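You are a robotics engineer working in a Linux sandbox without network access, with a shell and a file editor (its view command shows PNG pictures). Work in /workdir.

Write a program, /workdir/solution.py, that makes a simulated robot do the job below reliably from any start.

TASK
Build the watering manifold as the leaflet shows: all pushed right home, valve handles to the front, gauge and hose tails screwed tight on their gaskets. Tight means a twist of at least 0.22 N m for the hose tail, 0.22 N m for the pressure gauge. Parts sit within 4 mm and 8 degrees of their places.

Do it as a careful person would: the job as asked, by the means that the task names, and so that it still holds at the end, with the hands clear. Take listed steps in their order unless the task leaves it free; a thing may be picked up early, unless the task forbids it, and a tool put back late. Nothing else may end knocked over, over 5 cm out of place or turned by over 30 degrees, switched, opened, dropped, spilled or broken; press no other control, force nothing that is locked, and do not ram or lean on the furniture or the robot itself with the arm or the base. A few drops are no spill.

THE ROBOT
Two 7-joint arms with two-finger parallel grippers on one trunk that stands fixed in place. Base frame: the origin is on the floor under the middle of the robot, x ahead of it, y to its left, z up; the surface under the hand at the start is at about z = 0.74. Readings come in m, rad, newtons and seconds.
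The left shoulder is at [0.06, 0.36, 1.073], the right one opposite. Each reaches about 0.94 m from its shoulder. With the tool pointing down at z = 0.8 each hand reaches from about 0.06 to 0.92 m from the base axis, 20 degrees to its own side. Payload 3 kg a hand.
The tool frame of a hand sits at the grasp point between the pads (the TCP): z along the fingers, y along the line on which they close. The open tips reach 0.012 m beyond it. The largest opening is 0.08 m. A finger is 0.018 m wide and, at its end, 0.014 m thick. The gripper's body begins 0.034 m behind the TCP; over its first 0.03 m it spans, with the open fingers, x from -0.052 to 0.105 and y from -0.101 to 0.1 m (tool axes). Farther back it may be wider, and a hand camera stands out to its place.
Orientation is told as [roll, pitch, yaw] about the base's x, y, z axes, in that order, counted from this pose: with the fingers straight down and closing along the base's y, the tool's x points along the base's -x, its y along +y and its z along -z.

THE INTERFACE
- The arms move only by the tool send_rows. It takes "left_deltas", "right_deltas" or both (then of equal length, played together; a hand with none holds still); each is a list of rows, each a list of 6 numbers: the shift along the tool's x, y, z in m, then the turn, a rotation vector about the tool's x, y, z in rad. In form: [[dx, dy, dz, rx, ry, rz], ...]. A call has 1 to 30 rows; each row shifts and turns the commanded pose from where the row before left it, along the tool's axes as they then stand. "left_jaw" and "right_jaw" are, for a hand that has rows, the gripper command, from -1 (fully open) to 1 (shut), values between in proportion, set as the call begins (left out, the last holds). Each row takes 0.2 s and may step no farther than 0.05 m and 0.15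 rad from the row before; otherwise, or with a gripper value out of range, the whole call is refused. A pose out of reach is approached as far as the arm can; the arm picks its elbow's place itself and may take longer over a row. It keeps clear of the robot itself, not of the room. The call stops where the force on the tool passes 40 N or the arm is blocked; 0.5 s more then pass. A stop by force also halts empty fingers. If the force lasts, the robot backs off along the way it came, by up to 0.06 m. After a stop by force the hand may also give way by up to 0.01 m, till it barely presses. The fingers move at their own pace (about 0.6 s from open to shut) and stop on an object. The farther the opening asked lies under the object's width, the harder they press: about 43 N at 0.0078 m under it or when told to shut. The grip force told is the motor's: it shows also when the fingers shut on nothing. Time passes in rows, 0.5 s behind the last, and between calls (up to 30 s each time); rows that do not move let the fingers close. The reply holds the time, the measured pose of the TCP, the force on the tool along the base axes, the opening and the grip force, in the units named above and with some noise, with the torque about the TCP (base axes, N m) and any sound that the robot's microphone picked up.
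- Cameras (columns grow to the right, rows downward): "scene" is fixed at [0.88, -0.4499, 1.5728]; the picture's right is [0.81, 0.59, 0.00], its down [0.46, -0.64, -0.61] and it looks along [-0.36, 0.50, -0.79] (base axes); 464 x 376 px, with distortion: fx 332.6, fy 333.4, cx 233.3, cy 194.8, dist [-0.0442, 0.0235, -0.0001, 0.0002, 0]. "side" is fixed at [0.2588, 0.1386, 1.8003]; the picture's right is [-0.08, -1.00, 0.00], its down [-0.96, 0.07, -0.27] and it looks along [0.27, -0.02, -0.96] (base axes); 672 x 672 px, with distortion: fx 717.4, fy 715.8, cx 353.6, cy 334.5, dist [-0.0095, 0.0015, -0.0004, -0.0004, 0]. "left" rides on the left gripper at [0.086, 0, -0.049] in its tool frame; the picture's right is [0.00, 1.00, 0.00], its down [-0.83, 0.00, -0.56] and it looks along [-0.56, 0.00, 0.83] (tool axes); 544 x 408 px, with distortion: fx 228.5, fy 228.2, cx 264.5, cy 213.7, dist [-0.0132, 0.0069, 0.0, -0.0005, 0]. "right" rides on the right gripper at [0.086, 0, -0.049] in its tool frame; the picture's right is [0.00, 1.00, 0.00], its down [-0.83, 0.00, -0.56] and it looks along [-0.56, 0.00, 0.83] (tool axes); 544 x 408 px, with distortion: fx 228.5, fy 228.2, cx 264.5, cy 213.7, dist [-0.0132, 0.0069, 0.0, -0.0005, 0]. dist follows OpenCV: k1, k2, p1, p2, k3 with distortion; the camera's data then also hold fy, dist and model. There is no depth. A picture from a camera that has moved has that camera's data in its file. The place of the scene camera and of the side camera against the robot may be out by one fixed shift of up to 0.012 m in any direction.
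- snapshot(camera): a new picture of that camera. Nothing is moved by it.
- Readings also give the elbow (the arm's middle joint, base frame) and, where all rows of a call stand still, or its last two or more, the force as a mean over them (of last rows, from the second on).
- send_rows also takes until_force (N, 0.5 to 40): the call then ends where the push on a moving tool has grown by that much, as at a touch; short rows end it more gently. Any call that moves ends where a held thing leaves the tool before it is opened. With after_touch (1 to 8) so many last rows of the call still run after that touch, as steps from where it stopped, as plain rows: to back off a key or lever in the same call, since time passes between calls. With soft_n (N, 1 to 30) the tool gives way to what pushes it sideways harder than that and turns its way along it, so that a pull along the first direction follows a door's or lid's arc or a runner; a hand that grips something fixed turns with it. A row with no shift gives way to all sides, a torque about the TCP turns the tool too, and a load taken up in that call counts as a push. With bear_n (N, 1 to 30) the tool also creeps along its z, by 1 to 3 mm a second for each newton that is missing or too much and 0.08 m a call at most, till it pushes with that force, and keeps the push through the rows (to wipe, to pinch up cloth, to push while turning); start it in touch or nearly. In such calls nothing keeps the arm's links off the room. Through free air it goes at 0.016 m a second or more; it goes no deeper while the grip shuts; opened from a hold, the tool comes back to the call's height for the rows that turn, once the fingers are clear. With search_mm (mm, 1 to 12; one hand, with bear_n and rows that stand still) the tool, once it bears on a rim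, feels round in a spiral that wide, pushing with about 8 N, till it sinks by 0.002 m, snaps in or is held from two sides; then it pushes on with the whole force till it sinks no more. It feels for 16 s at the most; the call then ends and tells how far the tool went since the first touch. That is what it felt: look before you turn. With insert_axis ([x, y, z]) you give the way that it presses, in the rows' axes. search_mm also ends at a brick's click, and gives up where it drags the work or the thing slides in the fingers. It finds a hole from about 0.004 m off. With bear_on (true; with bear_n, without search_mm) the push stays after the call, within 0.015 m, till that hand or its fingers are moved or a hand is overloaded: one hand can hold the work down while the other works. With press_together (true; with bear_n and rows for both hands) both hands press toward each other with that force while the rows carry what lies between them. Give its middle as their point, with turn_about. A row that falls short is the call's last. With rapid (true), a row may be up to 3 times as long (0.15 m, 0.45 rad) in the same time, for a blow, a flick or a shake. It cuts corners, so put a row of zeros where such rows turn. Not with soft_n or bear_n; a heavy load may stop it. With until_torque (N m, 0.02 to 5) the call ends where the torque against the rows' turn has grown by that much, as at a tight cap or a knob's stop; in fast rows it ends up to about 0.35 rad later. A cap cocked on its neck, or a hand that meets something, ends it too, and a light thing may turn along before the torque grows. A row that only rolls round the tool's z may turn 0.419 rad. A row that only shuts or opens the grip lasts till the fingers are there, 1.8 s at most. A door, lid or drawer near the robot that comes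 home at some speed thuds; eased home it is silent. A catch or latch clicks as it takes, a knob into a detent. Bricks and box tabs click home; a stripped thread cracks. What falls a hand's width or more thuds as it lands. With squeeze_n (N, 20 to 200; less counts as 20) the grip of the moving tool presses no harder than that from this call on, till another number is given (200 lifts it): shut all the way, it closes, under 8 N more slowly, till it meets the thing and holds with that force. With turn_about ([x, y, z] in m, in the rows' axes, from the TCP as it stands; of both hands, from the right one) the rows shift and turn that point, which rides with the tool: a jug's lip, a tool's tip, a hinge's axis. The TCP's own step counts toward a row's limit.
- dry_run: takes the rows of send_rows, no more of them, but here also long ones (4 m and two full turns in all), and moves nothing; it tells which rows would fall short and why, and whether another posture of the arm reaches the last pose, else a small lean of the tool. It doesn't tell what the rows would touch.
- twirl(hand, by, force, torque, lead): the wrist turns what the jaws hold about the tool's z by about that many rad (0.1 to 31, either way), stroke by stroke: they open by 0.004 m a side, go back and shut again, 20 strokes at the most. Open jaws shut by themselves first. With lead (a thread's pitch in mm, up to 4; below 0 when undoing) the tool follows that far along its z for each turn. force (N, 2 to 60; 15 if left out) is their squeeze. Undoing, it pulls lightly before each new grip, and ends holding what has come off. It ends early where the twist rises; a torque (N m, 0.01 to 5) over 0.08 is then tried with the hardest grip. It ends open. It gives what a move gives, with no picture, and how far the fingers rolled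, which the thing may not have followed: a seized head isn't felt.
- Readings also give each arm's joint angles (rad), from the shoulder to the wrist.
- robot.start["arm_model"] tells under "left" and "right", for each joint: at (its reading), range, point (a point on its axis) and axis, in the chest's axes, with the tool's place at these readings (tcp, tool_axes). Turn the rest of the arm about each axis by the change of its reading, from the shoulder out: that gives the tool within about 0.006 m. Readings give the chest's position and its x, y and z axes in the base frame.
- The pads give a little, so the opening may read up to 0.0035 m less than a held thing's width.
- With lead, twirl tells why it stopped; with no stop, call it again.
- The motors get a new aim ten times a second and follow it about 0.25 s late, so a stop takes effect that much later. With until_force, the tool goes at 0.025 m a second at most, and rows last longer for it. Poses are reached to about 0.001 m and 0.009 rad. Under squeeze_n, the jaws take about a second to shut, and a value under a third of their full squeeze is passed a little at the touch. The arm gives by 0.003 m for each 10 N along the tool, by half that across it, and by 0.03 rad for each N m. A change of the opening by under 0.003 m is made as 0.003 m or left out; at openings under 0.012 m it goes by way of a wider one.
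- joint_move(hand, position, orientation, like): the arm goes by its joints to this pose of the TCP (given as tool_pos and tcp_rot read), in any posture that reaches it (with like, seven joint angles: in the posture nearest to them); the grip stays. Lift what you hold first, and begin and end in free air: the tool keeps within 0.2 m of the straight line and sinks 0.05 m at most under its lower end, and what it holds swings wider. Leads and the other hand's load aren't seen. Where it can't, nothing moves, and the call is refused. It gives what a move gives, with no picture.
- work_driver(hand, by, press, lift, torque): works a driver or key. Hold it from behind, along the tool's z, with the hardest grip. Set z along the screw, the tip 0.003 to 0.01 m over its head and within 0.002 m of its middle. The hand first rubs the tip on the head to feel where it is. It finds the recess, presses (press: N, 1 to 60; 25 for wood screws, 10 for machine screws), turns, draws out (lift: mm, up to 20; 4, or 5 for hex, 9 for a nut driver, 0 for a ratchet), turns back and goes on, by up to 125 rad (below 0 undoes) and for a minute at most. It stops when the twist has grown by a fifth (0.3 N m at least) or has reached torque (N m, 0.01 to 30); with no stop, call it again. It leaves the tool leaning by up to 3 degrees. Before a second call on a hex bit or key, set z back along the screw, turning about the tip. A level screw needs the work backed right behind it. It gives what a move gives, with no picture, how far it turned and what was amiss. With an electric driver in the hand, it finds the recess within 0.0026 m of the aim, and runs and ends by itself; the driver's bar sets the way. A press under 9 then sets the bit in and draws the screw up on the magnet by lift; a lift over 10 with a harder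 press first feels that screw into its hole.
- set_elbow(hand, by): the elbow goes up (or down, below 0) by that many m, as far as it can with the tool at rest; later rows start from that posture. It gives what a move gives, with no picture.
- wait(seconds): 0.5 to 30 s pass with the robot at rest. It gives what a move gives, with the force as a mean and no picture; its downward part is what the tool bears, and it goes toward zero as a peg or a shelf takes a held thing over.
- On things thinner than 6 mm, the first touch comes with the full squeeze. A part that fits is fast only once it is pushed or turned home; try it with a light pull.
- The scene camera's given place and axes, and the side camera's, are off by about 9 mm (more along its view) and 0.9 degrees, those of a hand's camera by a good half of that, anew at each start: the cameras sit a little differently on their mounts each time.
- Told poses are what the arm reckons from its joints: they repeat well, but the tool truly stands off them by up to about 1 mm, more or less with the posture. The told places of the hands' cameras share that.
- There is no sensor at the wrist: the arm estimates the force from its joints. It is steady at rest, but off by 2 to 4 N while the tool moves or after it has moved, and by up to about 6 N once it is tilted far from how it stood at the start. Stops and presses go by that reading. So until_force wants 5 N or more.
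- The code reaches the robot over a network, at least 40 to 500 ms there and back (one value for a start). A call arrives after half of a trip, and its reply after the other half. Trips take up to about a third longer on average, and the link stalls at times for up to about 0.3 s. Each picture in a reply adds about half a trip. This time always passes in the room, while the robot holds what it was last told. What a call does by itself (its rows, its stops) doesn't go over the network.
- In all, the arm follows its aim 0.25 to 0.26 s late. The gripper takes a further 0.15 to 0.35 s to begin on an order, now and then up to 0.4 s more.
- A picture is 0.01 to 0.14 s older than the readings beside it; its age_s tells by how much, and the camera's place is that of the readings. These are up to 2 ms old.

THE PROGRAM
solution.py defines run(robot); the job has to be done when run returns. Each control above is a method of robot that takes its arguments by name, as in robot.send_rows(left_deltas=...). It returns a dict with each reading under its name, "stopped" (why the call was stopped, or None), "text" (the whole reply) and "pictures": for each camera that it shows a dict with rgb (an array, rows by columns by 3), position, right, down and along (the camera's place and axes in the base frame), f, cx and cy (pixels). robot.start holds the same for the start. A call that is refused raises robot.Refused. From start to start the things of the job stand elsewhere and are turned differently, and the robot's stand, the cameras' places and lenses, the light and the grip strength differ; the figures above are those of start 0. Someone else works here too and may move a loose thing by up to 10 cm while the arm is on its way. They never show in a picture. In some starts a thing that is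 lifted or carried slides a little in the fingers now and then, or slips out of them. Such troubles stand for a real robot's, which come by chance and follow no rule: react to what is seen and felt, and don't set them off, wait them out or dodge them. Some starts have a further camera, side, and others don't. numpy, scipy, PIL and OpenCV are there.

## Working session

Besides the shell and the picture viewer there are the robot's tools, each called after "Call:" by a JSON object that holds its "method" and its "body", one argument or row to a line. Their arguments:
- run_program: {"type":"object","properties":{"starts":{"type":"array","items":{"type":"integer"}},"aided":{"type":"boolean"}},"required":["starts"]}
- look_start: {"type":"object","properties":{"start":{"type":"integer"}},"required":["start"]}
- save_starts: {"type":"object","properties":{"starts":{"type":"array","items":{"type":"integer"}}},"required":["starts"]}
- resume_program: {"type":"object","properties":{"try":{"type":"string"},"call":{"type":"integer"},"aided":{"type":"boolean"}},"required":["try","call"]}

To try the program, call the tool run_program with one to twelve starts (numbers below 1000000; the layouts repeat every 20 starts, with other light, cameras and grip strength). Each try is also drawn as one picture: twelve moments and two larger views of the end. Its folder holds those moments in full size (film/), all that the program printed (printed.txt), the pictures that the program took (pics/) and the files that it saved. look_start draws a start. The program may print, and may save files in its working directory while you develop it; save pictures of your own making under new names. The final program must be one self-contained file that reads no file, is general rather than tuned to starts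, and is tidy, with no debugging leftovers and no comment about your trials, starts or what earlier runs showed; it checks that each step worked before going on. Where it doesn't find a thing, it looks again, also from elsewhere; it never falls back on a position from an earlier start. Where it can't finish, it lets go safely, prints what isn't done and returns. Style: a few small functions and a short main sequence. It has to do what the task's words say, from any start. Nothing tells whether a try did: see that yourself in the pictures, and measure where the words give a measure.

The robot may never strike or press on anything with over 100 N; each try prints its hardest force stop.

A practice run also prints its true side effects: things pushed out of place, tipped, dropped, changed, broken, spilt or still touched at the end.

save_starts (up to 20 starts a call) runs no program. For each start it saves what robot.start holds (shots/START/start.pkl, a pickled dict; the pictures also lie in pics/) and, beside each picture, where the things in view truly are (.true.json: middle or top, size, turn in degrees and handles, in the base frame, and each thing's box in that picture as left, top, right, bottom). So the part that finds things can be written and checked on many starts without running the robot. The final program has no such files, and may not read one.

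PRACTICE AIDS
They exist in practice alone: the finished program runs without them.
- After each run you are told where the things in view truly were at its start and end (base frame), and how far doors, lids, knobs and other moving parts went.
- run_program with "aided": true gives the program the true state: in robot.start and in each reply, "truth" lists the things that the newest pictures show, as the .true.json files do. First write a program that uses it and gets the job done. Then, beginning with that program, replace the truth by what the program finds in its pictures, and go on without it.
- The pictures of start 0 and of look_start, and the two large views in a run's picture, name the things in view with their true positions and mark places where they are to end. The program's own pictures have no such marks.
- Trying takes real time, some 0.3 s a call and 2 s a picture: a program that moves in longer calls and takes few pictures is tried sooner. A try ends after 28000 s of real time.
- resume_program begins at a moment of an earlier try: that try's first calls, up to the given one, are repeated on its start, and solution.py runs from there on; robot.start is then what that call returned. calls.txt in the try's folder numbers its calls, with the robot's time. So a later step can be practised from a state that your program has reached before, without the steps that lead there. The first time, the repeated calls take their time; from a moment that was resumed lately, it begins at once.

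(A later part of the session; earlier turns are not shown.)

```bash
cd /workdir; cat src/d_arm.py src/e_find.py
```

```text
# ---------------------------------------------------------------- arms

DOWN = Pose(np.zeros(3), np.diag([-1.0, 1.0, -1.0]))
OPEN = 0.08


def hand(position, yaw=0.0, pitch=0.0):
    """A pose of the tool. Its fingers close level; a positive pitch lifts its camera."""
    return frame(*position, yaw, pitch) @ DOWN


def rotation_between(first, second):
    return Rotation.from_matrix(second @ np.swapaxes(first, -1, -2)).as_rotvec()


def apart(first, second):
    return np.linalg.norm(first.pos - second.pos) + 0.3 * np.linalg.norm(rotation_between(first.rot, second.rot))


class Linkage:
    """The kinematics of one arm, for many postures at once."""

    def __init__(self, model, chest):
        self.at, self.range = np.array(model['at']), np.array(model['range']).T
        self.points, self.axes = chest @ model['point'], unit(np.array(model['axis']) @ chest.rot.T)
        self.tool = chest @ Pose(np.array(model['tcp']), Rotation.from_matrix(np.transpose(model['tool_axes'])).as_matrix())

    def forward(self, angles):
        """The tool's position and rotation, and a point and the direction of each joint's axis."""
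        rot, shift, points, axes = np.tile(np.eye(3), (len(angles), 1, 1)), 0, [], []
        for point, axis, angle in zip(self.points, self.axes, (angles - self.at).T):
            points.append(rot @ point + shift)
            axes.append(rot @ axis)
            rot = rot @ turn(np.outer(angle, axis))
            shift = points[-1] - rot @ point
        return rot @ self.tool.pos + shift, rot @ self.tool.rot, np.stack(points, 1), np.stack(axes, 1)

    def solve(self, poses):
        """Joint angles for each pose, elbow up, and their slack to the limits (below 0: out of reach)."""
        goal, facing = np.array([p.pos for p in poses]), np.array([p.rot for p in poses])
        wrist, middle = goal - 0.2 * facing[..., 2] - self.points[0], self.range.mean(0)
        angles, freedom = np.tile([0.0, 0.3, 0.0, 2.0, 0.0, 0.85, 0.0], (len(poses), 1)), np.arange(7) != 2
        angles[:, 0] = self.axes[0, 2] * np.arctan2(wrist[:, 1], wrist[:, 0])
        _, rot, _, axes = self.forward(angles)
        angles[:, 6] = (rotation_between(rot, facing) * axes[:, 6]).sum(1)
        for _ in range(20):
            position, rot, points, axes = self.forward(angles)
            error = np.c_[goal - position, 0.3 * rotation_between(rot, facing)]
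            rates = np.concatenate([np.cross(axes, position[:, None] - points), 0.3 * axes], -1) * freedom[:, None]
            push = np.linalg.solve(np.swapaxes(rates, 1, 2) @ rates + 1e-4 * np.eye(6), error[..., None])
            step = (rates @ push)[..., 0]
            angles = wrap(angles + step / np.maximum(np.abs(step).max(1, keepdims=True) / 0.3, 1) - middle) + middle
        slack = np.minimum(angles - self.range[0], self.range[1] - angles)
        slack[:, 3] = np.minimum(slack[:, 3], angles[:, 3] - 0.5)
        return angles, np.where(np.linalg.norm(error, axis=1) < 0.001, slack.min(1), -1)


class Arm:
    """One arm with its gripper and camera. The arms share one dict of the newest readings."""

    def __init__(self, robot, name, readings):
        self.robot, self.name, self.readings = robot, name, readings
        self.side, self.camera = (1 if name == 'left' else -1), Camera()
        chest = Pose(np.array(readings['chest position']), np.transpose(readings['chest axes']))
        self.linkage = Linkage(readings['arm_model'][name], chest)
        self.aim, self.load = self.pose, None  # the commanded pose, and the plan for the thing that is carried
        self.busy = False  # it holds a stem for the other arm

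    def read(self, what):
        return np.array(self.readings[f'{self.name}_{what}'])

    @property
    def pose(self):
        return Pose(self.read('tool_pos'), Rotation.from_euler('xyz', self.read('tcp_rot')).as_matrix()) @ DOWN

    def ask(self, control, **arguments):
        try:
            return getattr(self.robot, control)(**arguments)
        except self.robot.Refused as refusal:
            raise Trouble(f'{control} was refused: {refusal}') from refusal

    def call(self, control, **arguments):
        """Uses a control that leaves the tool at a pose of its own; returns why it stopped, if it did."""
        self.readings.update(self.ask(control, **arguments))
        self.aim = self.pose
        return self.readings['stopped'] or ''

    def rows(self, poses):
        steps = [a.inverse() @ b for a, b in zip([self.aim] + poses, poses)]
        return [np.r_[step.pos, Rotation.from_matrix(step.rot).as_rotvec()].tolist() for step in steps]

    def follow(self, poses, opening=None, **options):
        """Plays one row for each pose, and goes on if a held thing has only slid. Tells whether the tool got there."""
        if opening is not None:
            options[f'{self.name}_jaw'] = float(np.clip(1 - 2 * opening / OPEN, -1, 1))
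        slides = 0
        while poses:
            part, poses = poses[:30], poses[30:]
            stopped = self.call('send_rows', **{f'{self.name}_deltas': self.rows(part)}, **options)
            if self.load and self.read('width') < 0.008:
                self.load = None
                raise Trouble(f'the part has slipped out of the {self.name} hand')
            if 'left the tool' in stopped and slides < 5:
                poses, slides = part[np.argmin([apart(self.aim, pose) for pose in part]):] + poses, slides + 1
                continue
            shift, twist = self.aim.pos - part[-1].pos, rotation_between(part[-1].rot, self.aim.rot)
            if stopped or np.linalg.norm(shift) > 0.004 or np.linalg.norm(twist) > 0.04:
                return False
            self.aim = Pose(part[-1].pos + shift / 2, turn(twist / 2) @ part[-1].rot)
        return True

    def try_move(self, goal, pace=0.04, **options):
        """Goes straight to goal, by at most pace a row."""
        shift, twist = goal.pos - self.aim.pos, rotation_between(self.aim.rot, goal.rot)
        count = int(max(np.linalg.norm(shift) / pace, np.linalg.norm(twist) / 0.13)) + 1
        return self.follow([Pose(self.aim.pos + shift * part, turn(twist * part) @ self.aim.rot)
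                            for part in np.arange(1, count + 1) / count], **options)

    def move(self, goal, pace=0.04, **options):
        """Goes straight to goal. After a push the arm may end a little off, and then goes the rest of the way."""
        for _ in range(2):
            if self.try_move(goal, pace, **options):
                return
            if self.readings['stopped']:
                break
        raise Trouble(f'the {self.name} hand did not get there: {self.readings["stopped"] or "it fell short"}')

    def settle(self, goal, within=0.0004):
        """Corrects the position till it is as close as asked."""
        self.move(goal, 0.01)
        for _ in range(8):
            if np.linalg.norm(self.pose.pos - goal.pos) > within:
                self.move(goal)

    def jaws(self, opening, **options):
        self.follow([self.aim], opening, **options)
        return float(self.read('width'))

    def route(self, goal):
        """A path to goal that the joints can follow, and the posture, elbow up, in which it ends."""
        (posture,), _ = self.linkage.solve([goal])
        positions, rots, _, _ = self.linkage.forward(np.linspace(self.read('joint angles'), posture, 200))
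        positions[:, 2] = np.linspace(self.aim.pos[2], goal.pos[2], 200)
        turns = np.linalg.norm(rotation_between(rots[:-1], rots[1:]), axis=1)
        rows = np.cumsum(np.maximum(np.linalg.norm(np.diff(positions, axis=0), axis=1) / 0.035, turns / 0.11))
        inner = [Pose(positions[k], rots[k]) for k in np.searchsorted(rows, np.arange(1, rows[-1]))]
        return [self.aim, *inner, goal], posture

    def swing(self, path, posture, opening=None):
        """Follows a route through free air; where the arm gets tangled, it ends the way by its joints."""
        if self.follow(path[1:], opening) and np.abs(self.read('joint angles') - posture).max() < 0.9:
            return
        if self.readings['stopped']:
            raise Trouble(f'the {self.name} hand was stopped on its way: {self.readings["stopped"]}')
        goal = path[-1]
        self.try_move(self.aim.raised(1.08))
        with suppress(Trouble):
            self.call('joint_move', hand=self.name, position=goal.raised(1.08).pos.tolist(), like=posture.tolist(),
                      orientation=Rotation.from_matrix(goal.rot @ DOWN.rot).as_euler('xyz').tolist())
        if self.aim.pos[2] > goal.pos[2] and np.linalg.norm((self.aim.pos - goal.pos)[:2]) > 0.01:
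            self.move(goal.raised(self.aim.pos[2]))
        self.move(goal)

    def reaches(self, path):
        """Asks the robot whether the tool can go straight from pose to pose."""
        return 'short' not in self.ask('dry_run', **{f'{self.name}_deltas': self.rows(path)})['text']

    def look(self):
        picture = self.ask('snapshot', camera=self.name)['pictures'][self.name]
        return View(picture, self.camera, self.pose, float(self.read('width')))
# ---------------------------------------------------------------- finding things

@dataclass(eq=False)
class Thing:
    name: str
    pose: Pose
    mounted: bool = False  # on the manifold, finished or not
    fitted: bool = False

    @property
    def shape(self):
        return SHAPES[self.name]

    @property
    def middle(self):
        return self.pose @ self.shape.inside.mean(0)

    @property
    def skin(self):
        return self.pose @ self.shape.skin


class Evidence:
    """For each small cell of the space over the table: how much of each paint the views see in it."""
    CELL, LOW, COUNT, RIM = 0.004, np.array([0.16, -0.6, TABLE + 0.002]), (200, 330, 21), 70

    def __init__(self, views):
        self.doubt = 0.0  # for each spot: what is taken off the score of anything that seems to be there
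        self.ground = self.LOW + np.moveaxis(np.indices((*self.COUNT[:2], 1)), 0, -1)[:, :, 0] * self.CELL
        layers = []
        for level in range(self.COUNT[2]):
            points, seen, count = self.ground + UP * level * self.CELL, 0, 0.3
            for view in views:
                pixels = view.project(points)
                shown = view.sample(view.open_view(), pixels)[..., None]
                seen, count = seen + shown * view.sample(view.paints(), pixels), count + shown
            layers.append(np.moveaxis(seen / count, -1, 0))
        self.paint = np.pad(np.stack(layers, 1), [(0, 0), (0, 0), (self.RIM,) * 2, (self.RIM,) * 2])
        self.paint[HUES['table']] = np.minimum(self.paint[HUES['table']] / 0.3, 1)  # a few views tell that a cell is empty
        self.empty = self.paint[HUES['table'], :, self.RIM:-self.RIM, self.RIM:-self.RIM] > 0.5
        _, patches = cv2.connectedComponents(self.empty[0].astype(np.uint8))
        self.bare = patches == np.bincount(patches[self.empty[0]], minlength=1).argmax()

    def near(self, points, distance):
        """The spots that have one of those points over them, give or take that distance."""
        return cKDTree(points[:, :2]).query(self.ground[..., :2], distance_upper_bound=distance)[0] < distance

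    def mean(self, points, colours):
        """The mean of those paints at those points, for each shift of the points over the table."""
        cells = np.round((points - UP * self.LOW[2]) / self.CELL).astype(int) + [self.RIM, self.RIM, 0]
        kept = (points[:, 2] > TABLE) & (cells[:, 2] < self.COUNT[2])
        return sum(self.paint[colour, z, x:x + self.COUNT[0], y:y + self.COUNT[1]]
                   for (x, y, z), colour in zip(cells[kept], colours[kept])) / kept.sum()

    def scores(self, shape, pose):
        own, beside = [self.mean(pose @ points, shape.colours(points)) for points in (shape.inside, shape.around)]
        hollow, free = [self.mean(pose @ points, np.full(len(points), HUES['table']))
                        for points in (shape.inside, shape.around)]
        return own - 0.4 * beside + 0.5 * (free - hollow) - self.doubt

    def candidates(self, name, poses, others):
        """Likely places for such a thing that are clear of the others, with their scores, the best first."""
        scores = np.array([self.scores(SHAPES[name], pose) - 0.1 * (pose.axis[2] < 0.9) for pose in poses])
        scores *= distance_transform_edt(~self.bare) * self.CELL < 0.06
        axes = np.array([pose.axis for pose in poses])
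        for _ in range(200):
            choice, *cell = np.unravel_index(scores.argmax(), scores.shape)
            spot, score = self.ground[tuple(cell)], scores.max()
            if score < 0.3:
                return
            thing = Thing(name, poses[choice].moved(spot * [1, 1, 0]))
            near = [range(max(k - 3, 0), min(k + 4, count)) for k, count in zip(cell, self.COUNT)]
            scores[np.ix_(axes @ axes[choice] > 0.7, *near)] = 0
            if not any(overlap(thing, other) for other in others):
                yield score, thing


def overlap(thing, other):
    """Whether the thing takes the other's space. A gasket is so thin that much of it is close to what it lies on."""
    shared = np.mean(other.shape.distance(other.pose.inverse() @ thing.pose @ thing.shape.inside) < 0.001)
    return shared > (0.45 if thing.name == 'gasket' else 0.08)


def likeness(thing, views):
    """The share of a thing's place that has the thing's colours in the views."""
    points, shares = thing.pose @ thing.shape.inside, []
    for view in views:
        paints = view.sample(view.paints(), view.project(points))
        shares += list(paints[np.arange(len(points)), thing.shape.colours(thing.shape.inside)][view.shows(points)])
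    return np.mean(shares) if shares else 0.0


def resting_poses(name):
    """The ways in which a part may rest on the table with its middle over the origin, upright first."""
    shape, yaws = SHAPES[name], np.arange(12) * np.pi / 6
    poses = [frame(yaw=yaw) for yaw in (yaws if 'valve' in name else [0])]
    for tilt, roll in LYING.get(name.split()[-1], []):
        poses += [frame(yaw=yaw, pitch=deg(tilt)) @ frame(yaw=deg(roll)) for yaw in (yaws if tilt < 180 else [0])]
    return [grounded(shape, pose.moved(-(pose @ shape.inside.mean(0)))) for pose in poses]


def grounded(shape, pose):
    return pose.moved(UP * (TABLE - (pose @ shape.edges[:, :3])[:, 2].min()))


def nudged(pose, values):
    """The pose after a shift and a turn about its own origin, in base axes."""
    return Pose(pose.pos + values[:3], turn(values[3:]) @ pose.rot)


def calibrate(arm, views, things):
    """Finds how the arm's camera sits on its mount, and with it the true places of things that stand on the table."""
    def place(values):
        arm.camera.mount = values[:6]
        return [nudged(thing.pose, np.r_[x, y, 0, 0, 0, yaw]) for thing, (x, y, yaw) in zip(things, values[6:].reshape(-1, 3))]

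    spread = np.r_[[0.01] * 3, [0.006] * 3, [0.008, 0.008, 0.04] * len(things)]
    values, met = fit_edges(views, [thing.shape for thing in things], place, np.r_[arm.camera.mount, 0 * spread[6:]],
                            spread, (14, 11, 8, 6, 4, 3, 2, 1.5, 1.5))
    for thing, pose in zip(things, place(values)):
        thing.pose = pose
    return met


def refine(thing, views, reaches=(4, 3, 2, 1.5), spread=(0.004, 0.004, 0, 0, 0, 0.3)):
    """Lays a thing on the edges in the views that show it best. Returns the share of its contours that was met."""
    def place(values):
        return [Pose(middle + values[:3], turn(values[3:])) @ thing.pose.moved(-middle)]

    upright = thing.pose.axis[2] > 0.9
    middle = thing.pose.pos if upright else thing.middle
    spread = np.multiply(spread, [1, 1, 1, 1, 1, thing.name.endswith(('valve', 'strip')) or not upright])
    views = sorted(views, key=lambda view: np.linalg.norm(view.pose.pos - middle) + (not view.shows(thing.middle[None])[0]))[:6]
    values, met = fit_edges(views, [thing.shape], place, np.zeros(6), spread, reaches)
    thing.pose = place(values)[0]
    return met


def search(name, count, evidence, views, others, level):
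    """Rated guesses for count such parts at that level over the table. One that doesn't rest plainly may lean on something."""
    others, poses = list(others), [pose.moved(UP * level) for pose in resting_poses(name)]
    for score, thing in itertools.islice(evidence.candidates(name, poses, others), count + 5):
        met = refine(thing, views)
        if thing.pose.tilt < 0.1 and score + met > 1.5:
            others.append(thing)
            count -= 1
        else:
            leaning = replace(thing)
            freely = refine(leaning, views, (8, 6, 4, 3, 2, 1.5), (0.004, 0.004, 0.004, 0.15, 0.15, 0.3))
            if freely > met + 0.1:
                thing, met = leaning, freely
        yield score + met, thing
        if not count:
            return
```

```bash
cd /workdir; cat src/f_bench.py src/g_plan.py
```

```text
# ---------------------------------------------------------------- the table and what stands on it

# The parts in the leaflet's order, each with its place on the manifold.
LEAFLET = [('stop end', frame(y=-0.194, z=0.036, yaw=deg(-90), pitch=deg(90))),
           *[('riser', frame(y=y, z=0.055)) for y in SOCKETS],
           *[(name, frame(y=y, z=0.101, yaw=np.pi))
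             for name, y in zip(('red valve', 'blue valve', 'yellow valve', 'adaptor'), SOCKETS)],
           *[('gasket', frame(y=y, z=z)) for y, z in zip(SOCKETS, (0.165, 0.165, 0.165, 0.139))],
           *[('hose tail', frame(y=y, z=0.1665)) for y in SOCKETS[:3]],
           ('gauge', frame(y=SOCKETS[3], z=0.1405))]
DULL = ('adaptor', 'stop end', 'gasket')


class Bench:
    """The two arms and what is known about the table: its fixtures, the parts, and clutter that is in the way."""

    def __init__(self, robot):
        readings = dict(robot.start)
        self.arms = [Arm(robot, name, readings) for name in ('left', 'right')]
        self.fixtures, self.parts, self.surveys, self.calibrated = [], [], 0, False
        self.clutter = self.spots = np.zeros((0, 3))

    def other(self, arm):
        return self.arms[arm is self.arms[0]]

    def loose(self, name=None):
        return [part for part in self.parts if not part.fitted and name in (None, part.name)]

    def points(self, without=()):
        """Points on everything that a hand could touch."""
        return np.vstack([self.clutter] + [thing.skin for thing in self.fixtures + self.parts if thing not in without])

    def find_fixtures(self, evidence, known=()):
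        """Finds the manifold, unless it is known, and the strip of pegs, roughly."""
        found = list(known)
        for name, yaws in (('manifold', range(-20, 21, 2)), ('peg strip', range(-90, 90, 4)))[len(found):]:
            _, thing = next(evidence.candidates(name, [frame(z=TABLE, yaw=deg(yaw)) for yaw in yaws], found), (0, None))
            if thing is None:
                raise Trouble(f'the {name} is not in sight')
            found.append(thing)
        self.fixtures = found

    def doubts(self, evidence):
        """No part is sought out of reach, and few lie off the table or on a large thing such as the leaflet."""
        fixed = evidence.near(np.vstack([thing.skin for thing in self.fixtures]), 0.03)
        large = distance_transform_edt(~(evidence.bare | fixed)) * evidence.CELL > 0.04
        reached = evidence.near(np.array([arm.linkage.points[0] for arm in self.arms]), 0.8)
        return 0.3 * evidence.near(evidence.ground[large], 0.06) + ~reached

    def find_parts(self, evidence, views):
        """Finds the loose parts: gaskets on their pegs, bright parts, dull ones, and then any that lie on a board."""
        rings = [Thing('gasket', self.fixtures[1].pose @ peg) for peg in PEGS]
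        self.parts = [part for part in self.parts if part.mounted] + [ring for ring in rings if darkness(ring, views) > 0.4]
        wanted = Counter(name for name, _ in LEAFLET) - Counter(part.name for part in self.parts)
        evidence.doubt, guesses = self.doubts(evidence), []
        for level, dull in itertools.product((0, 0.01), (False, True)):
            guesses += [guess for name, count in wanted.items() if count and dull == (name in DULL)
                        for guess in search(name, count, evidence, views, self.fixtures + self.parts, level)]
            for rating, thing in sorted(guesses, key=lambda guess: -guess[0]):
                likely = rating > (1.0 if dull and level else 1.3)
                if likely and wanted[thing.name] and not any(overlap(thing, part) for part in self.parts):
                    wanted[thing.name] -= 1
                    self.parts.append(thing)

    def map_table(self, evidence):
        """Notes the spots of bare table. Whatever else hides the table is clutter, as tall as a leaning leaflet."""
        ground, empty, bare = evidence.ground, evidence.empty, evidence.bare
        self.spots, self.clutter = ground[distance_transform_edt(bare) * evidence.CELL > 0.05][::7], np.zeros((0, 3))
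        hidden = np.maximum.accumulate(bare, axis=0) & ~bare & ~evidence.near(self.points(), 0.03)
        hidden = cv2.morphologyEx(hidden.astype(np.uint8), cv2.MORPH_OPEN, np.ones((5, 5)))
        slope = 0.05 + 1.8 * cv2.dilate(np.cumsum(hidden, axis=0) * evidence.CELL, np.ones((1, 21)))
        heights = hidden * np.where(empty.any(0), empty.argmax(0) * evidence.CELL + 0.01, np.minimum(slope, 0.28))
        shell = [(heights > z) & (cv2.erode(heights, np.ones((7, 7))) < z + 0.012) for z in np.arange(24) * 0.012]
        self.clutter = np.vstack([ground[::3, ::3][layer[::3, ::3]] + UP * k * 0.012 for k, layer in enumerate(shell)])


def darkness(ring, views):
    """How much darker a gasket's place is than the wood beside it, in the median view."""
    angles = np.arange(24) * np.pi / 12
    circle = np.c_[np.cos(angles), np.sin(angles), 0 * angles]
    shares = []
    for view in views:
        if view.shows(ring.pose @ (circle * 0.02)).all():
            own, peg = [np.median(view.sample(view.rgb, view.project(ring.pose @ (circle * radius + UP * 0.001))))
                        for radius in (0.015, 0.006)]
            shares.append(1 - own / max(peg, 1))
    return np.median(shares) if shares else 0
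# ---------------------------------------------------------------- planning

@dataclass
class Kind:
    """How a part is handled."""
    height: float  # where it is gripped, over its foot
    width: float  # its width there
    depth: float  # how far it goes onto its stem
    slide: float  # how far it may slide in the fingers and still be held


KINDS = {'end': Kind(0.022, 0.032, 0.022, 0.02), 'riser': Kind(0.058, 0.026, 0.0275, 0.02),
         'valve': Kind(0.05, 0.04, 0.024, 0.02), 'fallen valve': Kind(0.078, 0.026, 0, 0),
         'gasket': Kind(0.005, 0.034, 0.014, 0), 'fallen gasket': Kind(0.0135, 0.034, 0.014, 0),
         'adaptor': Kind(0.028, 0.036, 0.024, 0.02), 'tail': Kind(0.018, 0.034, 0.0105, 0.01),
         'gauge': Kind(0.046, 0.05, 0.0105, 0.01)}
PITCHES = deg([0, -15, 15, -27, 27, 42, 55])
SPINS = [frame(yaw=yaw) for yaw in deg(np.arange(0, 360, 15))]
PLAY = 0.016  # by this much the jaws are wider than a part when they come and go
TOUCH = 0.0022  # a smaller gap counts as touching
SHIFT_COST, TWIST_COST = 5, 2


def kind(thing):
    """A fallen valve has its handle in the way and is taken by its spigot; a gasket off its peg, by the very tips."""
    name, pose = thing.name.split()[-1], thing.pose
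    fallen = {'valve': pose.tilt > 1, 'gasket': pose.tilt > 0.05 or pose.pos[2] < TABLE + 0.017}.get(name)
    return KINDS['fallen ' + name if fallen else name]


@dataclass
class Plan:
    """An arm takes a thing by a grip (the tool in the thing's frame) and brings it to a goal, against a way."""
    cost: float
    arm: Arm
    thing: Thing
    grip: Pose
    opening: float
    goal: Pose
    way: np.ndarray
    seeming: np.ndarray = None  # how far off the thing seemed in the hand's camera just after it was gripped

    def seat(self, out=0.0):
        """The pose of the tool when the thing is that far from its goal."""
        return (self.goal @ self.grip).moved(self.way * out)

    def gap(self):
        """How far the held thing still is from its goal."""
        return (self.arm.pose.pos - self.seat().pos) @ self.way

    def holds(self):
        """Whether the fingers stand as far apart as the thing is wide at its grip."""
        width = self.arm.read('width')
        return width > 0.012 if self.opening == OPEN else -0.005 < width - kind(self.thing).width < 0.004

    def poses(self):
        return way_in(self.thing.pose @ self.grip, UP) + way_in(self.seat(), self.way)


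def way_in(pose, way):
    """The poses on the way to a pose, the last first: from above, and then against that way."""
    return [pose.moved(way * out + UP * up) for out, up in ((0, 0), (0.02, 0), (0.045, 0), (0.045, 0.04), (0.045, 0.08))]


def lowest(pose, boxes):
    return (pose @ corners(boxes))[:, 2].min() - TABLE


def clearance(poses, boxes, *clouds):
    """For each pose of the tool and each cloud of points: how far the tool's boxes stay from it, up to 2 cm."""
    points, owners = np.vstack(clouds), np.repeat(np.arange(len(clouds)), [len(cloud) for cloud in clouds])
    low, high = boxes[:, 0].min(0) - 0.02, boxes[:, 1].max(0) + 0.02
    gaps = np.full((len(poses), len(clouds)), 0.02)
    for pose, row in zip(poses, gaps):
        local = pose.inverse() @ points
        near = np.flatnonzero((local[:, 0] > low[0]) & (local[:, 0] < high[0]))
        near = near[((local[near] > low) & (local[near] < high)).all(1)]
        beyond = np.maximum(boxes[:, None, 0] - local[near], local[near] - boxes[:, None, 1])
        np.minimum.at(row, owners[near], beyond.max(-1).min(0))
    return gaps


def crowding(gaps):
    """The cost of such gaps: the first is that to what is fixed, the others are to parts that could be shifted."""
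    if gaps[0] < TOUCH:
        return np.inf
    return SHIFT_COST * np.sum(gaps < TOUCH) + 3 * max(1 - gaps[gaps >= TOUCH].min() / 0.012, 0) ** 2


def costs(arm, poses, way, boxes, clouds):
    """How awkward each pose is for the arm, when it comes in against that way; infinite where it can't."""
    keys = np.round([np.r_[pose.pos * 10, pose.rot.ravel()] for pose in poses], 2) + 0.0
    _, first, back = np.unique(keys, axis=0, return_index=True, return_inverse=True)
    poses, cost = [poses[k] for k in first], np.full(len(first), np.inf)
    angles, slack = arm.linkage.solve(poses)
    slack = np.minimum(slack, arm.linkage.solve([pose.moved(way * 0.04 + UP * 0.06) for pose in poses])[1])
    elbow_room = cKDTree(np.vstack(clouds)).query(arm.linkage.forward(angles)[2][:, 5])[0]
    clouds = [cloud[np.linalg.norm(cloud - poses[0].pos, axis=1) < 0.36] for cloud in clouds]
    for k in np.flatnonzero((slack > 0.04) & (elbow_room > 0.075)):
        if lowest(poses[k], boxes) > 0.001:
            lean = np.pi - poses[k].tilt
            cost[k] = (crowding(clearance(way_in(poses[k], way), boxes, *clouds).min(0)) + lean * (0.6 + 0.4 * lean)
                       + 0.1 * abs(angles[k, 6]) + 2 * max(1 - slack[k] / 0.4, 0) ** 2)
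    return cost[back.ravel()]


def grips(thing, pitches, anyhow):
    """The ways to take a thing, across its axis or else anyhow: poses of the tool in the thing's frame."""
    back = kind(thing).height * (thing.name == 'gasket')  # a gasket stays ahead of the pads' middle at any pitch
    points, axis = [thing.pose @ (UP * (kind(thing).height - back))], thing.pose.axis
    if anyhow:
        points, yaws = [thing.middle + axis * shift for shift in (0, -0.008, 0.008)], deg(np.arange(0, 360, 15))
    elif 'valve' in thing.name and axis[2] > 0.9:
        yaws = thing.pose.yaw + deg([-30, -15, 0, 15, 30, 150, 165, 180, 195, 210])
    elif abs(axis[2]) < 0.99:
        yaws = np.arctan2(axis[1], axis[0]) + deg([0, 180])
    else:
        yaws = thing.pose.yaw + deg(np.arange(0, 360, 30 if thing.name == 'gasket' else 15))
    levels = [0.002 - lowest(hand([0, 0, 0], 0, pitch), hand_boxes(OPEN)) for pitch in pitches]
    return [thing.pose.inverse() @ (hand(point, yaw, pitch) @ frame(z=-back)).raised(level)
            for point in points for yaw in yaws for pitch, level in zip(pitches, levels)]


def best_plan(bench, arms, things, goals, way, pitches=PITCHES, limit=np.inf, anyhow=False):
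    """The least awkward way to bring one of the things to one of the goals, or None if it costs more than limit."""
    best = None
    for choice in (pitches[:1], pitches[1:]):
        for arm, thing in itertools.product(arms, things) if len(choice) else ():
            options, opening = grips(thing, choice, anyhow), OPEN if anyhow else kind(thing).width + PLAY
            boxes, others = hand_boxes(opening), [part for part in bench.loose() if part is not thing]
            skins = [part.skin for part in others]
            taking = costs(arm, [thing.pose @ grip for grip in options], UP, boxes, [bench.points(others), *skins])
            usable = [k for k in np.argsort(taking)[:10 if anyhow else None] if taking[k] < limit]
            if usable:
                placing = costs(arm, [goal @ options[k] for k in usable for goal in goals], way, boxes,
                                [bench.points(bench.loose()), *skins])
                total = taking[usable, None] + placing.reshape(len(usable), -1)
                k, goal = np.unravel_index(total.argmin(), total.shape)
                if total.min() < limit:
                    limit = total.min()
                    best = Plan(limit, arm, thing, options[usable[k]], opening, goals[goal], way)
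        if limit < 1.3:
            break
    return best


def blockers(bench, poses, opening, but=None):
    """The loose parts that the hand would touch at those poses."""
    return [part for part in bench.loose()
            if part is not but and clearance(poses, hand_boxes(opening), part.skin).min() < TOUCH]


def free_spots(bench, thing, busy):
    """A few spots with room around them, off the busy poses of a hand, by preference in reach of both arms."""
    spots = bench.spots[:, :2]
    room = cKDTree(np.vstack([bench.points()] + [pose @ corners(hand_boxes(OPEN)) for pose in busy])[:, :2]).query(spots)[0]
    reach = np.array([np.linalg.norm(spots - arm.linkage.points[0, :2], axis=1) for arm in bench.arms])
    merit = np.minimum(room, 0.1) - 0.4 * np.maximum(reach.max(0) - 0.74, 0) - 0.4 * np.maximum(0.36 - reach.min(0), 0)
    merit = np.where(room > 0.05, merit - 0.02 * np.linalg.norm(spots - thing.middle[:2], axis=1), -np.inf)
    for _ in range(4):
        best = spots[merit.argmax()]
        if np.isfinite(merit.max()):
            yield np.r_[best, 0]
        merit[np.linalg.norm(spots - best, axis=1) < 0.1] = -np.inf


def plan_aside(bench, thing, busy, anyhow):
    """A plan for putting a thing on a free spot, or None. Held across its axis, it is turned as upright as can be."""
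    centred = thing.pose.moved(-thing.middle)
    hinge = unit(np.cross(centred.axis + X * 1e-6, UP))
    swings = [0] if anyhow else [centred.tilt] + [swing for swing in deg([87, 76, 0]) if swing < centred.tilt - 0.01]
    for swing, spot in itertools.product(swings, list(free_spots(bench, thing, busy))):
        turned = grounded(thing.shape, Pose(spot * 0, turn(hinge * swing)) @ centred)
        goals = [(spin @ turned).moved(spot + UP * 0.001) for spin in SPINS]
        plan = best_plan(bench, bench.arms, [thing], goals, UP, limit=SHIFT_COST, anyhow=anyhow)
        if plan:
            return plan
    return None


def holding_width(stem):
    return 0.036 if 'valve' in stem.name else 0.046


def swept(nut):
    """Points on the space through which a hand passes while it twirls the nut."""
    tool = nut.pose @ hand(UP * kind(nut).height)
    return np.array([tool @ (np.hypot(*np.abs(box[:, :2]).max(0)) * part * spin.rot[0] + UP * box[1, 2])
                     for box in hand_boxes(kind(nut).width + 0.008) for part in (0.6, 0.8, 1) for spin in SPINS])


def hold_path(bench, arm, stem, nut):
    """The way on which an arm, camera down, comes to hold a valve by its handle or the adaptor by its foot.

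    It stays under the other hand, which twirls the nut. Returns the cost and the poses; these are None if there is no way.
    """
    front, boxes = bench.fixtures[0].pose.yaw, hand_boxes(holding_width(stem))
    seats = [nut.pose @ spin @ hand(UP * kind(nut).height) for spin in SPINS]
    if np.isinf(costs(bench.other(arm), seats, UP, hand_boxes(OPEN), [bench.points(bench.loose() + [stem])])).all():
        return np.inf, None
    if 'valve' in stem.name:
        point, yaws = frame(*stem.pose.pos, front) @ (-0.0355, 0, 0.0175), {0: 0, 4: 1, -4: 1}
    else:
        point, yaws = stem.pose @ (0, 0, 0.006), {yaw: yaw / 200 for yaw in (15, 25, 35, 45, 60, 75, 90)}
    clouds = [np.vstack([bench.points(bench.loose()), nut.skin])] + [part.skin for part in bench.loose()]
    twirling, options = swept(nut), []
    for yaw, pitch in itertools.product(yaws, (-62, -66, -70, -74, -77)):
        hold = hand(point, front + deg(yaw), deg(pitch))
        path = [(hold @ frame(z=-0.008 - out)).moved(UP * up)
                for out, up in ((0.035, 0.06), (0.035, 0.03), (0.035, 0), (0.015, 0), (0, 0))]
        gaps = clearance(path, boxes, *clouds).min(0)
        gaps[0] = min(gaps[0], clearance(path[-1:], boxes, twirling).min())
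        cost, slack = crowding(gaps) + yaws[yaw], arm.linkage.solve(path)[1].min()
        if slack > 0.04:
            options.append((cost + max(1 - slack / 0.2, 0), path, True))
        stage = hand(path[0].pos + [-0.03, 0.15 * arm.side, 0.05], front, deg(-30))  # from here the elbow swings aside
        options.append((cost + TWIST_COST, [stage] + path, False))
    for cost, path, sure in sorted(options, key=lambda option: option[0]):
        if np.isfinite(cost) and (sure or arm.reaches(path)):
            return cost, path
    return np.inf, None
```

```bash
cd /workdir; cat src/h_look.py src/j_main.py
```

```text
# ---------------------------------------------------------------- getting about and looking

# Where the left hand looks from (x, y, yaw, pitch); the right one mirrors it.
OUTLOOKS = ((0.4, 0.42, 0, 0.35), (0.62, 0.4, 0, 0.55), (0.7, 0.26, -1.3, 0.55), (0.62, 0.1, 0, 0.55), (0.4, 0.14, 0, 0.35))
CAMERA_AT, CAMERA_ALONG = np.array([0.086, 0, -0.049]), np.array([-0.56, 0, 0.83])
NEAR, FAR = (4, 3, 2, 1.5), (16, 12, 8, 5, 3, 2, 1.5)  # how far, in pixels, edges are sought in each round of a fit


def cross(bench, arm, goal, opening=None):
    """Takes the hand up, across and down to goal, nowhere higher than it takes to stay clear of everything."""
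    path, posture = arm.route(goal)
    held = arm.load.grip.inverse() @ arm.load.thing.shape.skin if arm.load else np.array([-Y, Y]) * 0.04
    boxes = np.vstack([hand_boxes(OPEN), [[held.min(0) - 0.012, held.max(0) + 0.012]]])
    points = bench.points(without=[arm.load.thing] if arm.load else [])

    def clear(pose):
        return lowest(pose, boxes) > 0.08 and clearance([pose], boxes, points).min() > 0.015

    needed = [next((level for level in np.arange(0.84, 1.08, 0.01) if clear(pose.raised(level))), 1.08) for pose in path]
    rows = np.arange(len(path))
    path = [pose.raised(np.max(needed - 0.025 * np.maximum(abs(rows - row) - 1, 0))) for row, pose in enumerate(path)]
    if path[0].pos[2] > arm.aim.pos[2]:
        arm.move(path[0])
    arm.swing(path, posture, opening)
    if path[-1].pos[2] > goal.pos[2]:
        arm.move(goal)


def park(bench, arm):
    goal = hand([0.33, 0.56 * arm.side, 1.08])
    if np.linalg.norm(arm.aim.pos - goal.pos) > 0.02:
        cross(bench, arm, goal)


def travel(bench, arm, goal, opening=None):
    if not bench.other(arm).busy:
        park(bench, bench.other(arm))
    cross(bench, arm, goal, opening)


def look_from(bench, arm, choices):
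    """For each list of poses, a view from the first one that is in easy reach and clear."""
    views = []
    for poses in choices:
        good = (arm.linkage.solve(poses)[1] > 0.15) & (clearance(poses, hand_boxes(OPEN), bench.points())[:, 0] > 0.015)
        if good.any():
            travel(bench, arm, poses[good.argmax()], OPEN)
            views.append(arm.look())
    return views


def aimed(point, yaw, pitch, distance):
    """The pose of the tool in which its camera looks at a point."""
    tool = hand([0, 0, 0], yaw, pitch)
    return tool.moved(point - tool @ (CAMERA_AT + distance * CAMERA_ALONG))


def learn_camera(bench, arm):
    """Looks at the manifold and the strip from several sides to learn how the camera sits. Returns the views."""
    middle, views = bench.fixtures[1].pose.pos + [0.04, 0, 0.02], []
    for further in (0, 0.03, 0.06):
        views += look_from(bench, arm, [
            [aimed(middle + Y * aside * arm.side, yaw * less * arm.side, pitch, 0.21 + further)
             for aside in (0, 0.05, 0.1, 0.15) for less in (1, 0.8)]
            for yaw, pitch in ((1, 0), (0, 0), (0, 0.6), (-1.3, 0.15), (-2.6, 0.3))])
        if calibrate(arm, views, bench.fixtures) > 0.55:
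            return views
        arm.camera.mount = np.zeros(6)
        bench.find_fixtures(Evidence(views))
    raise Trouble(f'the {arm.name} camera does not show the manifold as it should be')


def survey(bench):
    """Looks over the whole table, each time from somewhat other places, and takes stock."""
    views, shift = [], (0, 0.4, -0.4)[bench.surveys % 3]
    bench.surveys += 1
    for arm in bench.arms:
        own = look_from(bench, arm, [[hand([x, y * arm.side, 1.04], (yaw + more) * arm.side, pitch) for more in (shift, 0)]
                                     for x, y, yaw, pitch in OUTLOOKS])
        arm.camera.learn_green(own)
        views += own
    evidence = Evidence(views)
    if bench.calibrated:
        bench.find_fixtures(evidence, known=bench.fixtures[:1])
        refine(bench.fixtures[1], views, FAR)
    else:
        bench.find_fixtures(evidence)
        bench.map_table(evidence)
        for arm in reversed(bench.arms):
            views += learn_camera(bench, arm)
        evidence, bench.calibrated = Evidence(views), True
    bench.find_parts(evidence, views)
    bench.map_table(evidence)


def check_unmoved(bench, view):
    """Makes sure that the view shows no bare table where a loose part is thought to be."""
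    for part in bench.loose():
        points = part.pose @ part.shape.inside
        points = points[view.shows(points) & (np.linalg.norm(points - view.pose.pos, axis=1) < 0.3)]
        if len(points) > 40 and view.sample(view.paints(), view.project(points))[:, HUES['table']].mean() > 0.5:
            raise Trouble(f'the {part.name} is not where it was')


def locate(thing, view):
    """Lays a loose part on its edges in the view, seeking further off if they are not where they were expected."""
    expected = thing.pose
    for reaches in (NEAR, FAR):
        if refine(thing, [view], reaches) > 0.35:
            return
        thing.pose = expected
    raise Trouble(f'the {thing.name} is not seen where it should be')


def sighting(name, home, views):
    """Such a part as the views show it on its stem, however far on and however turned; None if it is not there."""
    yaws = deg(np.arange(0, 360, 20)) if 'valve' in name else [0]
    seated = Thing(name, home, mounted=True)
    outs = np.arange(0, kind(seated).depth + 0.002, 0.004)
    guesses = [replace(seated, pose=home @ frame(z=out, yaw=yaw)) for out in outs for yaw in yaws]
    guesses = sorted(guesses, key=lambda guess: -likeness(guess, views))[:4] + [seated]
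    spread = np.r_[0.001 + 0.002 * np.abs(home.axis), 0.03, 0.03, 0.15]
    ratings = [(refine(guess, views, NEAR, spread), likeness(guess, views)) for guess in guesses]
    best = np.argmax(np.sum(ratings, axis=1))
    return guesses[best] if np.prod(ratings[best]) > 0.1 else None


def look_at_stem(bench, name, home, stem):
    """Looks from two sides whether such a part has stayed on its stem. Returns it, or None."""
    arm = bench.arms[int(home.pos[1] < 0)]
    bench.parts.append(Thing(name, home, mounted=True))
    views = look_from(bench, arm, [[aimed(home.pos + UP * 0.02, yaw * less, 0.15, distance)
                                    for distance in (0.2, 0.23, 0.27) for less in (1, 0.6)] for yaw in (-0.7, 0.7)])
    return sighting(name, home, views)


def misplacement(stem, home, view):
    """How far sideways from home the view shows the mouth of the stem."""
    seen, mouth = replace(stem), home @ (UP * 0.01)
    lean = 0.03 * stem.fitted
    if refine(seen, [view], NEAR, (0.0015, 0.0015, 0.0005, lean, lean, 5 * lean)) < 0.35:
        return np.zeros(3)
    shift = seen.pose @ (stem.pose.inverse() @ mouth) - mouth
    return shift - home.axis * (shift @ home.axis)


def slid(grip, values):
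    """The grip after the thing has shifted along the tool's axes and tipped between the pads."""
    return grip @ frame(*values[:3], pitch=values[3]).inverse()


def in_hand(view, plan, values, spread):
    """Fits the held thing to a view. Returns how it has slid, and the share of its contours that was met."""
    return fit_edges([view], [plan.thing.shape], lambda values: [view.tool @ slid(plan.grip, values).inverse()],
                     values, np.array(spread))


def check_grip(view, plan):
    """Corrects the grip if the view shows that the thing has slid since it was taken."""
    then, now = [unit(-UP @ tool.rot * [1, 0, 1]) for tool in (plan.thing.pose @ plan.grip, view.tool)]
    downs = [now] if now @ then > 0.9 else [then, unit(then + now), now]
    _, kept = in_hand(view, plan, plan.seeming, (0.0003, 0.0003, 0.0003, 0.005))
    fits = [in_hand(view, plan, plan.seeming + np.r_[down * slide, pitch], (0.0003, 0.0003, 0.001, 0.03))
            for down in downs for slide in np.arange(0, kind(plan.thing).slide, 0.003) for pitch in np.arange(-3, 4) * 0.08]
    values, met = max(fits, key=lambda fit: fit[1])
    if met > kept + 0.15 and (kept < 0.2 or plan.thing.name != 'stop end'):  # the cap shows little more than a circle
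        plan.grip = slid(plan.grip, values - plan.seeming)


def gasket_slide(view, plan):
    """How far the view shows the held gasket below its place between the pads."""
    rings = {slide: Thing('gasket', view.tool @ frame(z=slide) @ plan.grip.inverse()) for slide in np.arange(-2, 16) / 1000}
    slide = max(rings, key=lambda slide: likeness(rings[slide], [view]))
    return slide if likeness(rings[slide], [view]) > 0.45 else np.inf
# ---------------------------------------------------------------- the job

def free_hands(bench):
    """Puts what is still held back where it was taken, and lifts both hands."""
    for arm in bench.arms:
        plan = arm.load
        with suppress(Trouble):
            if plan and not plan.thing.mounted:
                if apart(arm.pose, plan.seat()) < 0.05:
                    arm.move(plan.seat(0.05), 0.005)
                put_down(bench, replace(plan, goal=plan.thing.pose, way=UP))
        with suppress(Trouble):
            let_go(arm)
            arm.move(arm.aim.raised(1.0))


def persist(bench, what, *steps):
    """Does the last of the steps. If it fails, frees the hands and does them all, a few times over."""
    for attempt in range(12):
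        try:
            for step in steps if attempt else steps[-1:]:
                step()
            return
        except Trouble as trouble:
            print(f'{what}: {trouble}')
            free_hands(bench)
    raise Trouble(what)


def fit(bench, name, place):
    """Fits one part. After a mishap it first finds out whether the part has stayed on its stem, and where all else is."""
    home = bench.fixtures[0].pose @ place
    stems = [part for part in bench.parts if part.fitted and part.name != 'gasket'
             and np.linalg.norm((part.pose.pos - home.pos)[:2]) < 0.02]
    stem = max(stems, key=lambda part: part.pose.pos[2], default=bench.fixtures[0])
    work = {'gasket': lay_gasket, 'hose tail': screw_on, 'gauge': screw_on}.get(name, push_on)

    def take_stock():
        stayed = (feel_for_gasket if name == 'gasket' else look_at_stem)(bench, name, home, stem)
        bench.parts = [part for part in bench.parts if part.fitted or not part.mounted] + ([stayed] if stayed else [])
        survey(bench)

    persist(bench, f'fitting the {name}', take_stock, lambda: work(bench, name, home, stem))


def run(robot):
    bench = Bench(robot)
    try:
        persist(bench, 'finding the parts', lambda: survey(bench))
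        for name, place in LEAFLET:
            fit(bench, name, place)
    except Trouble as trouble:
        print(f'not done: {trouble}, and what comes after it')
    for arm in bench.arms:
        with suppress(Trouble):
            park(bench, arm)
```

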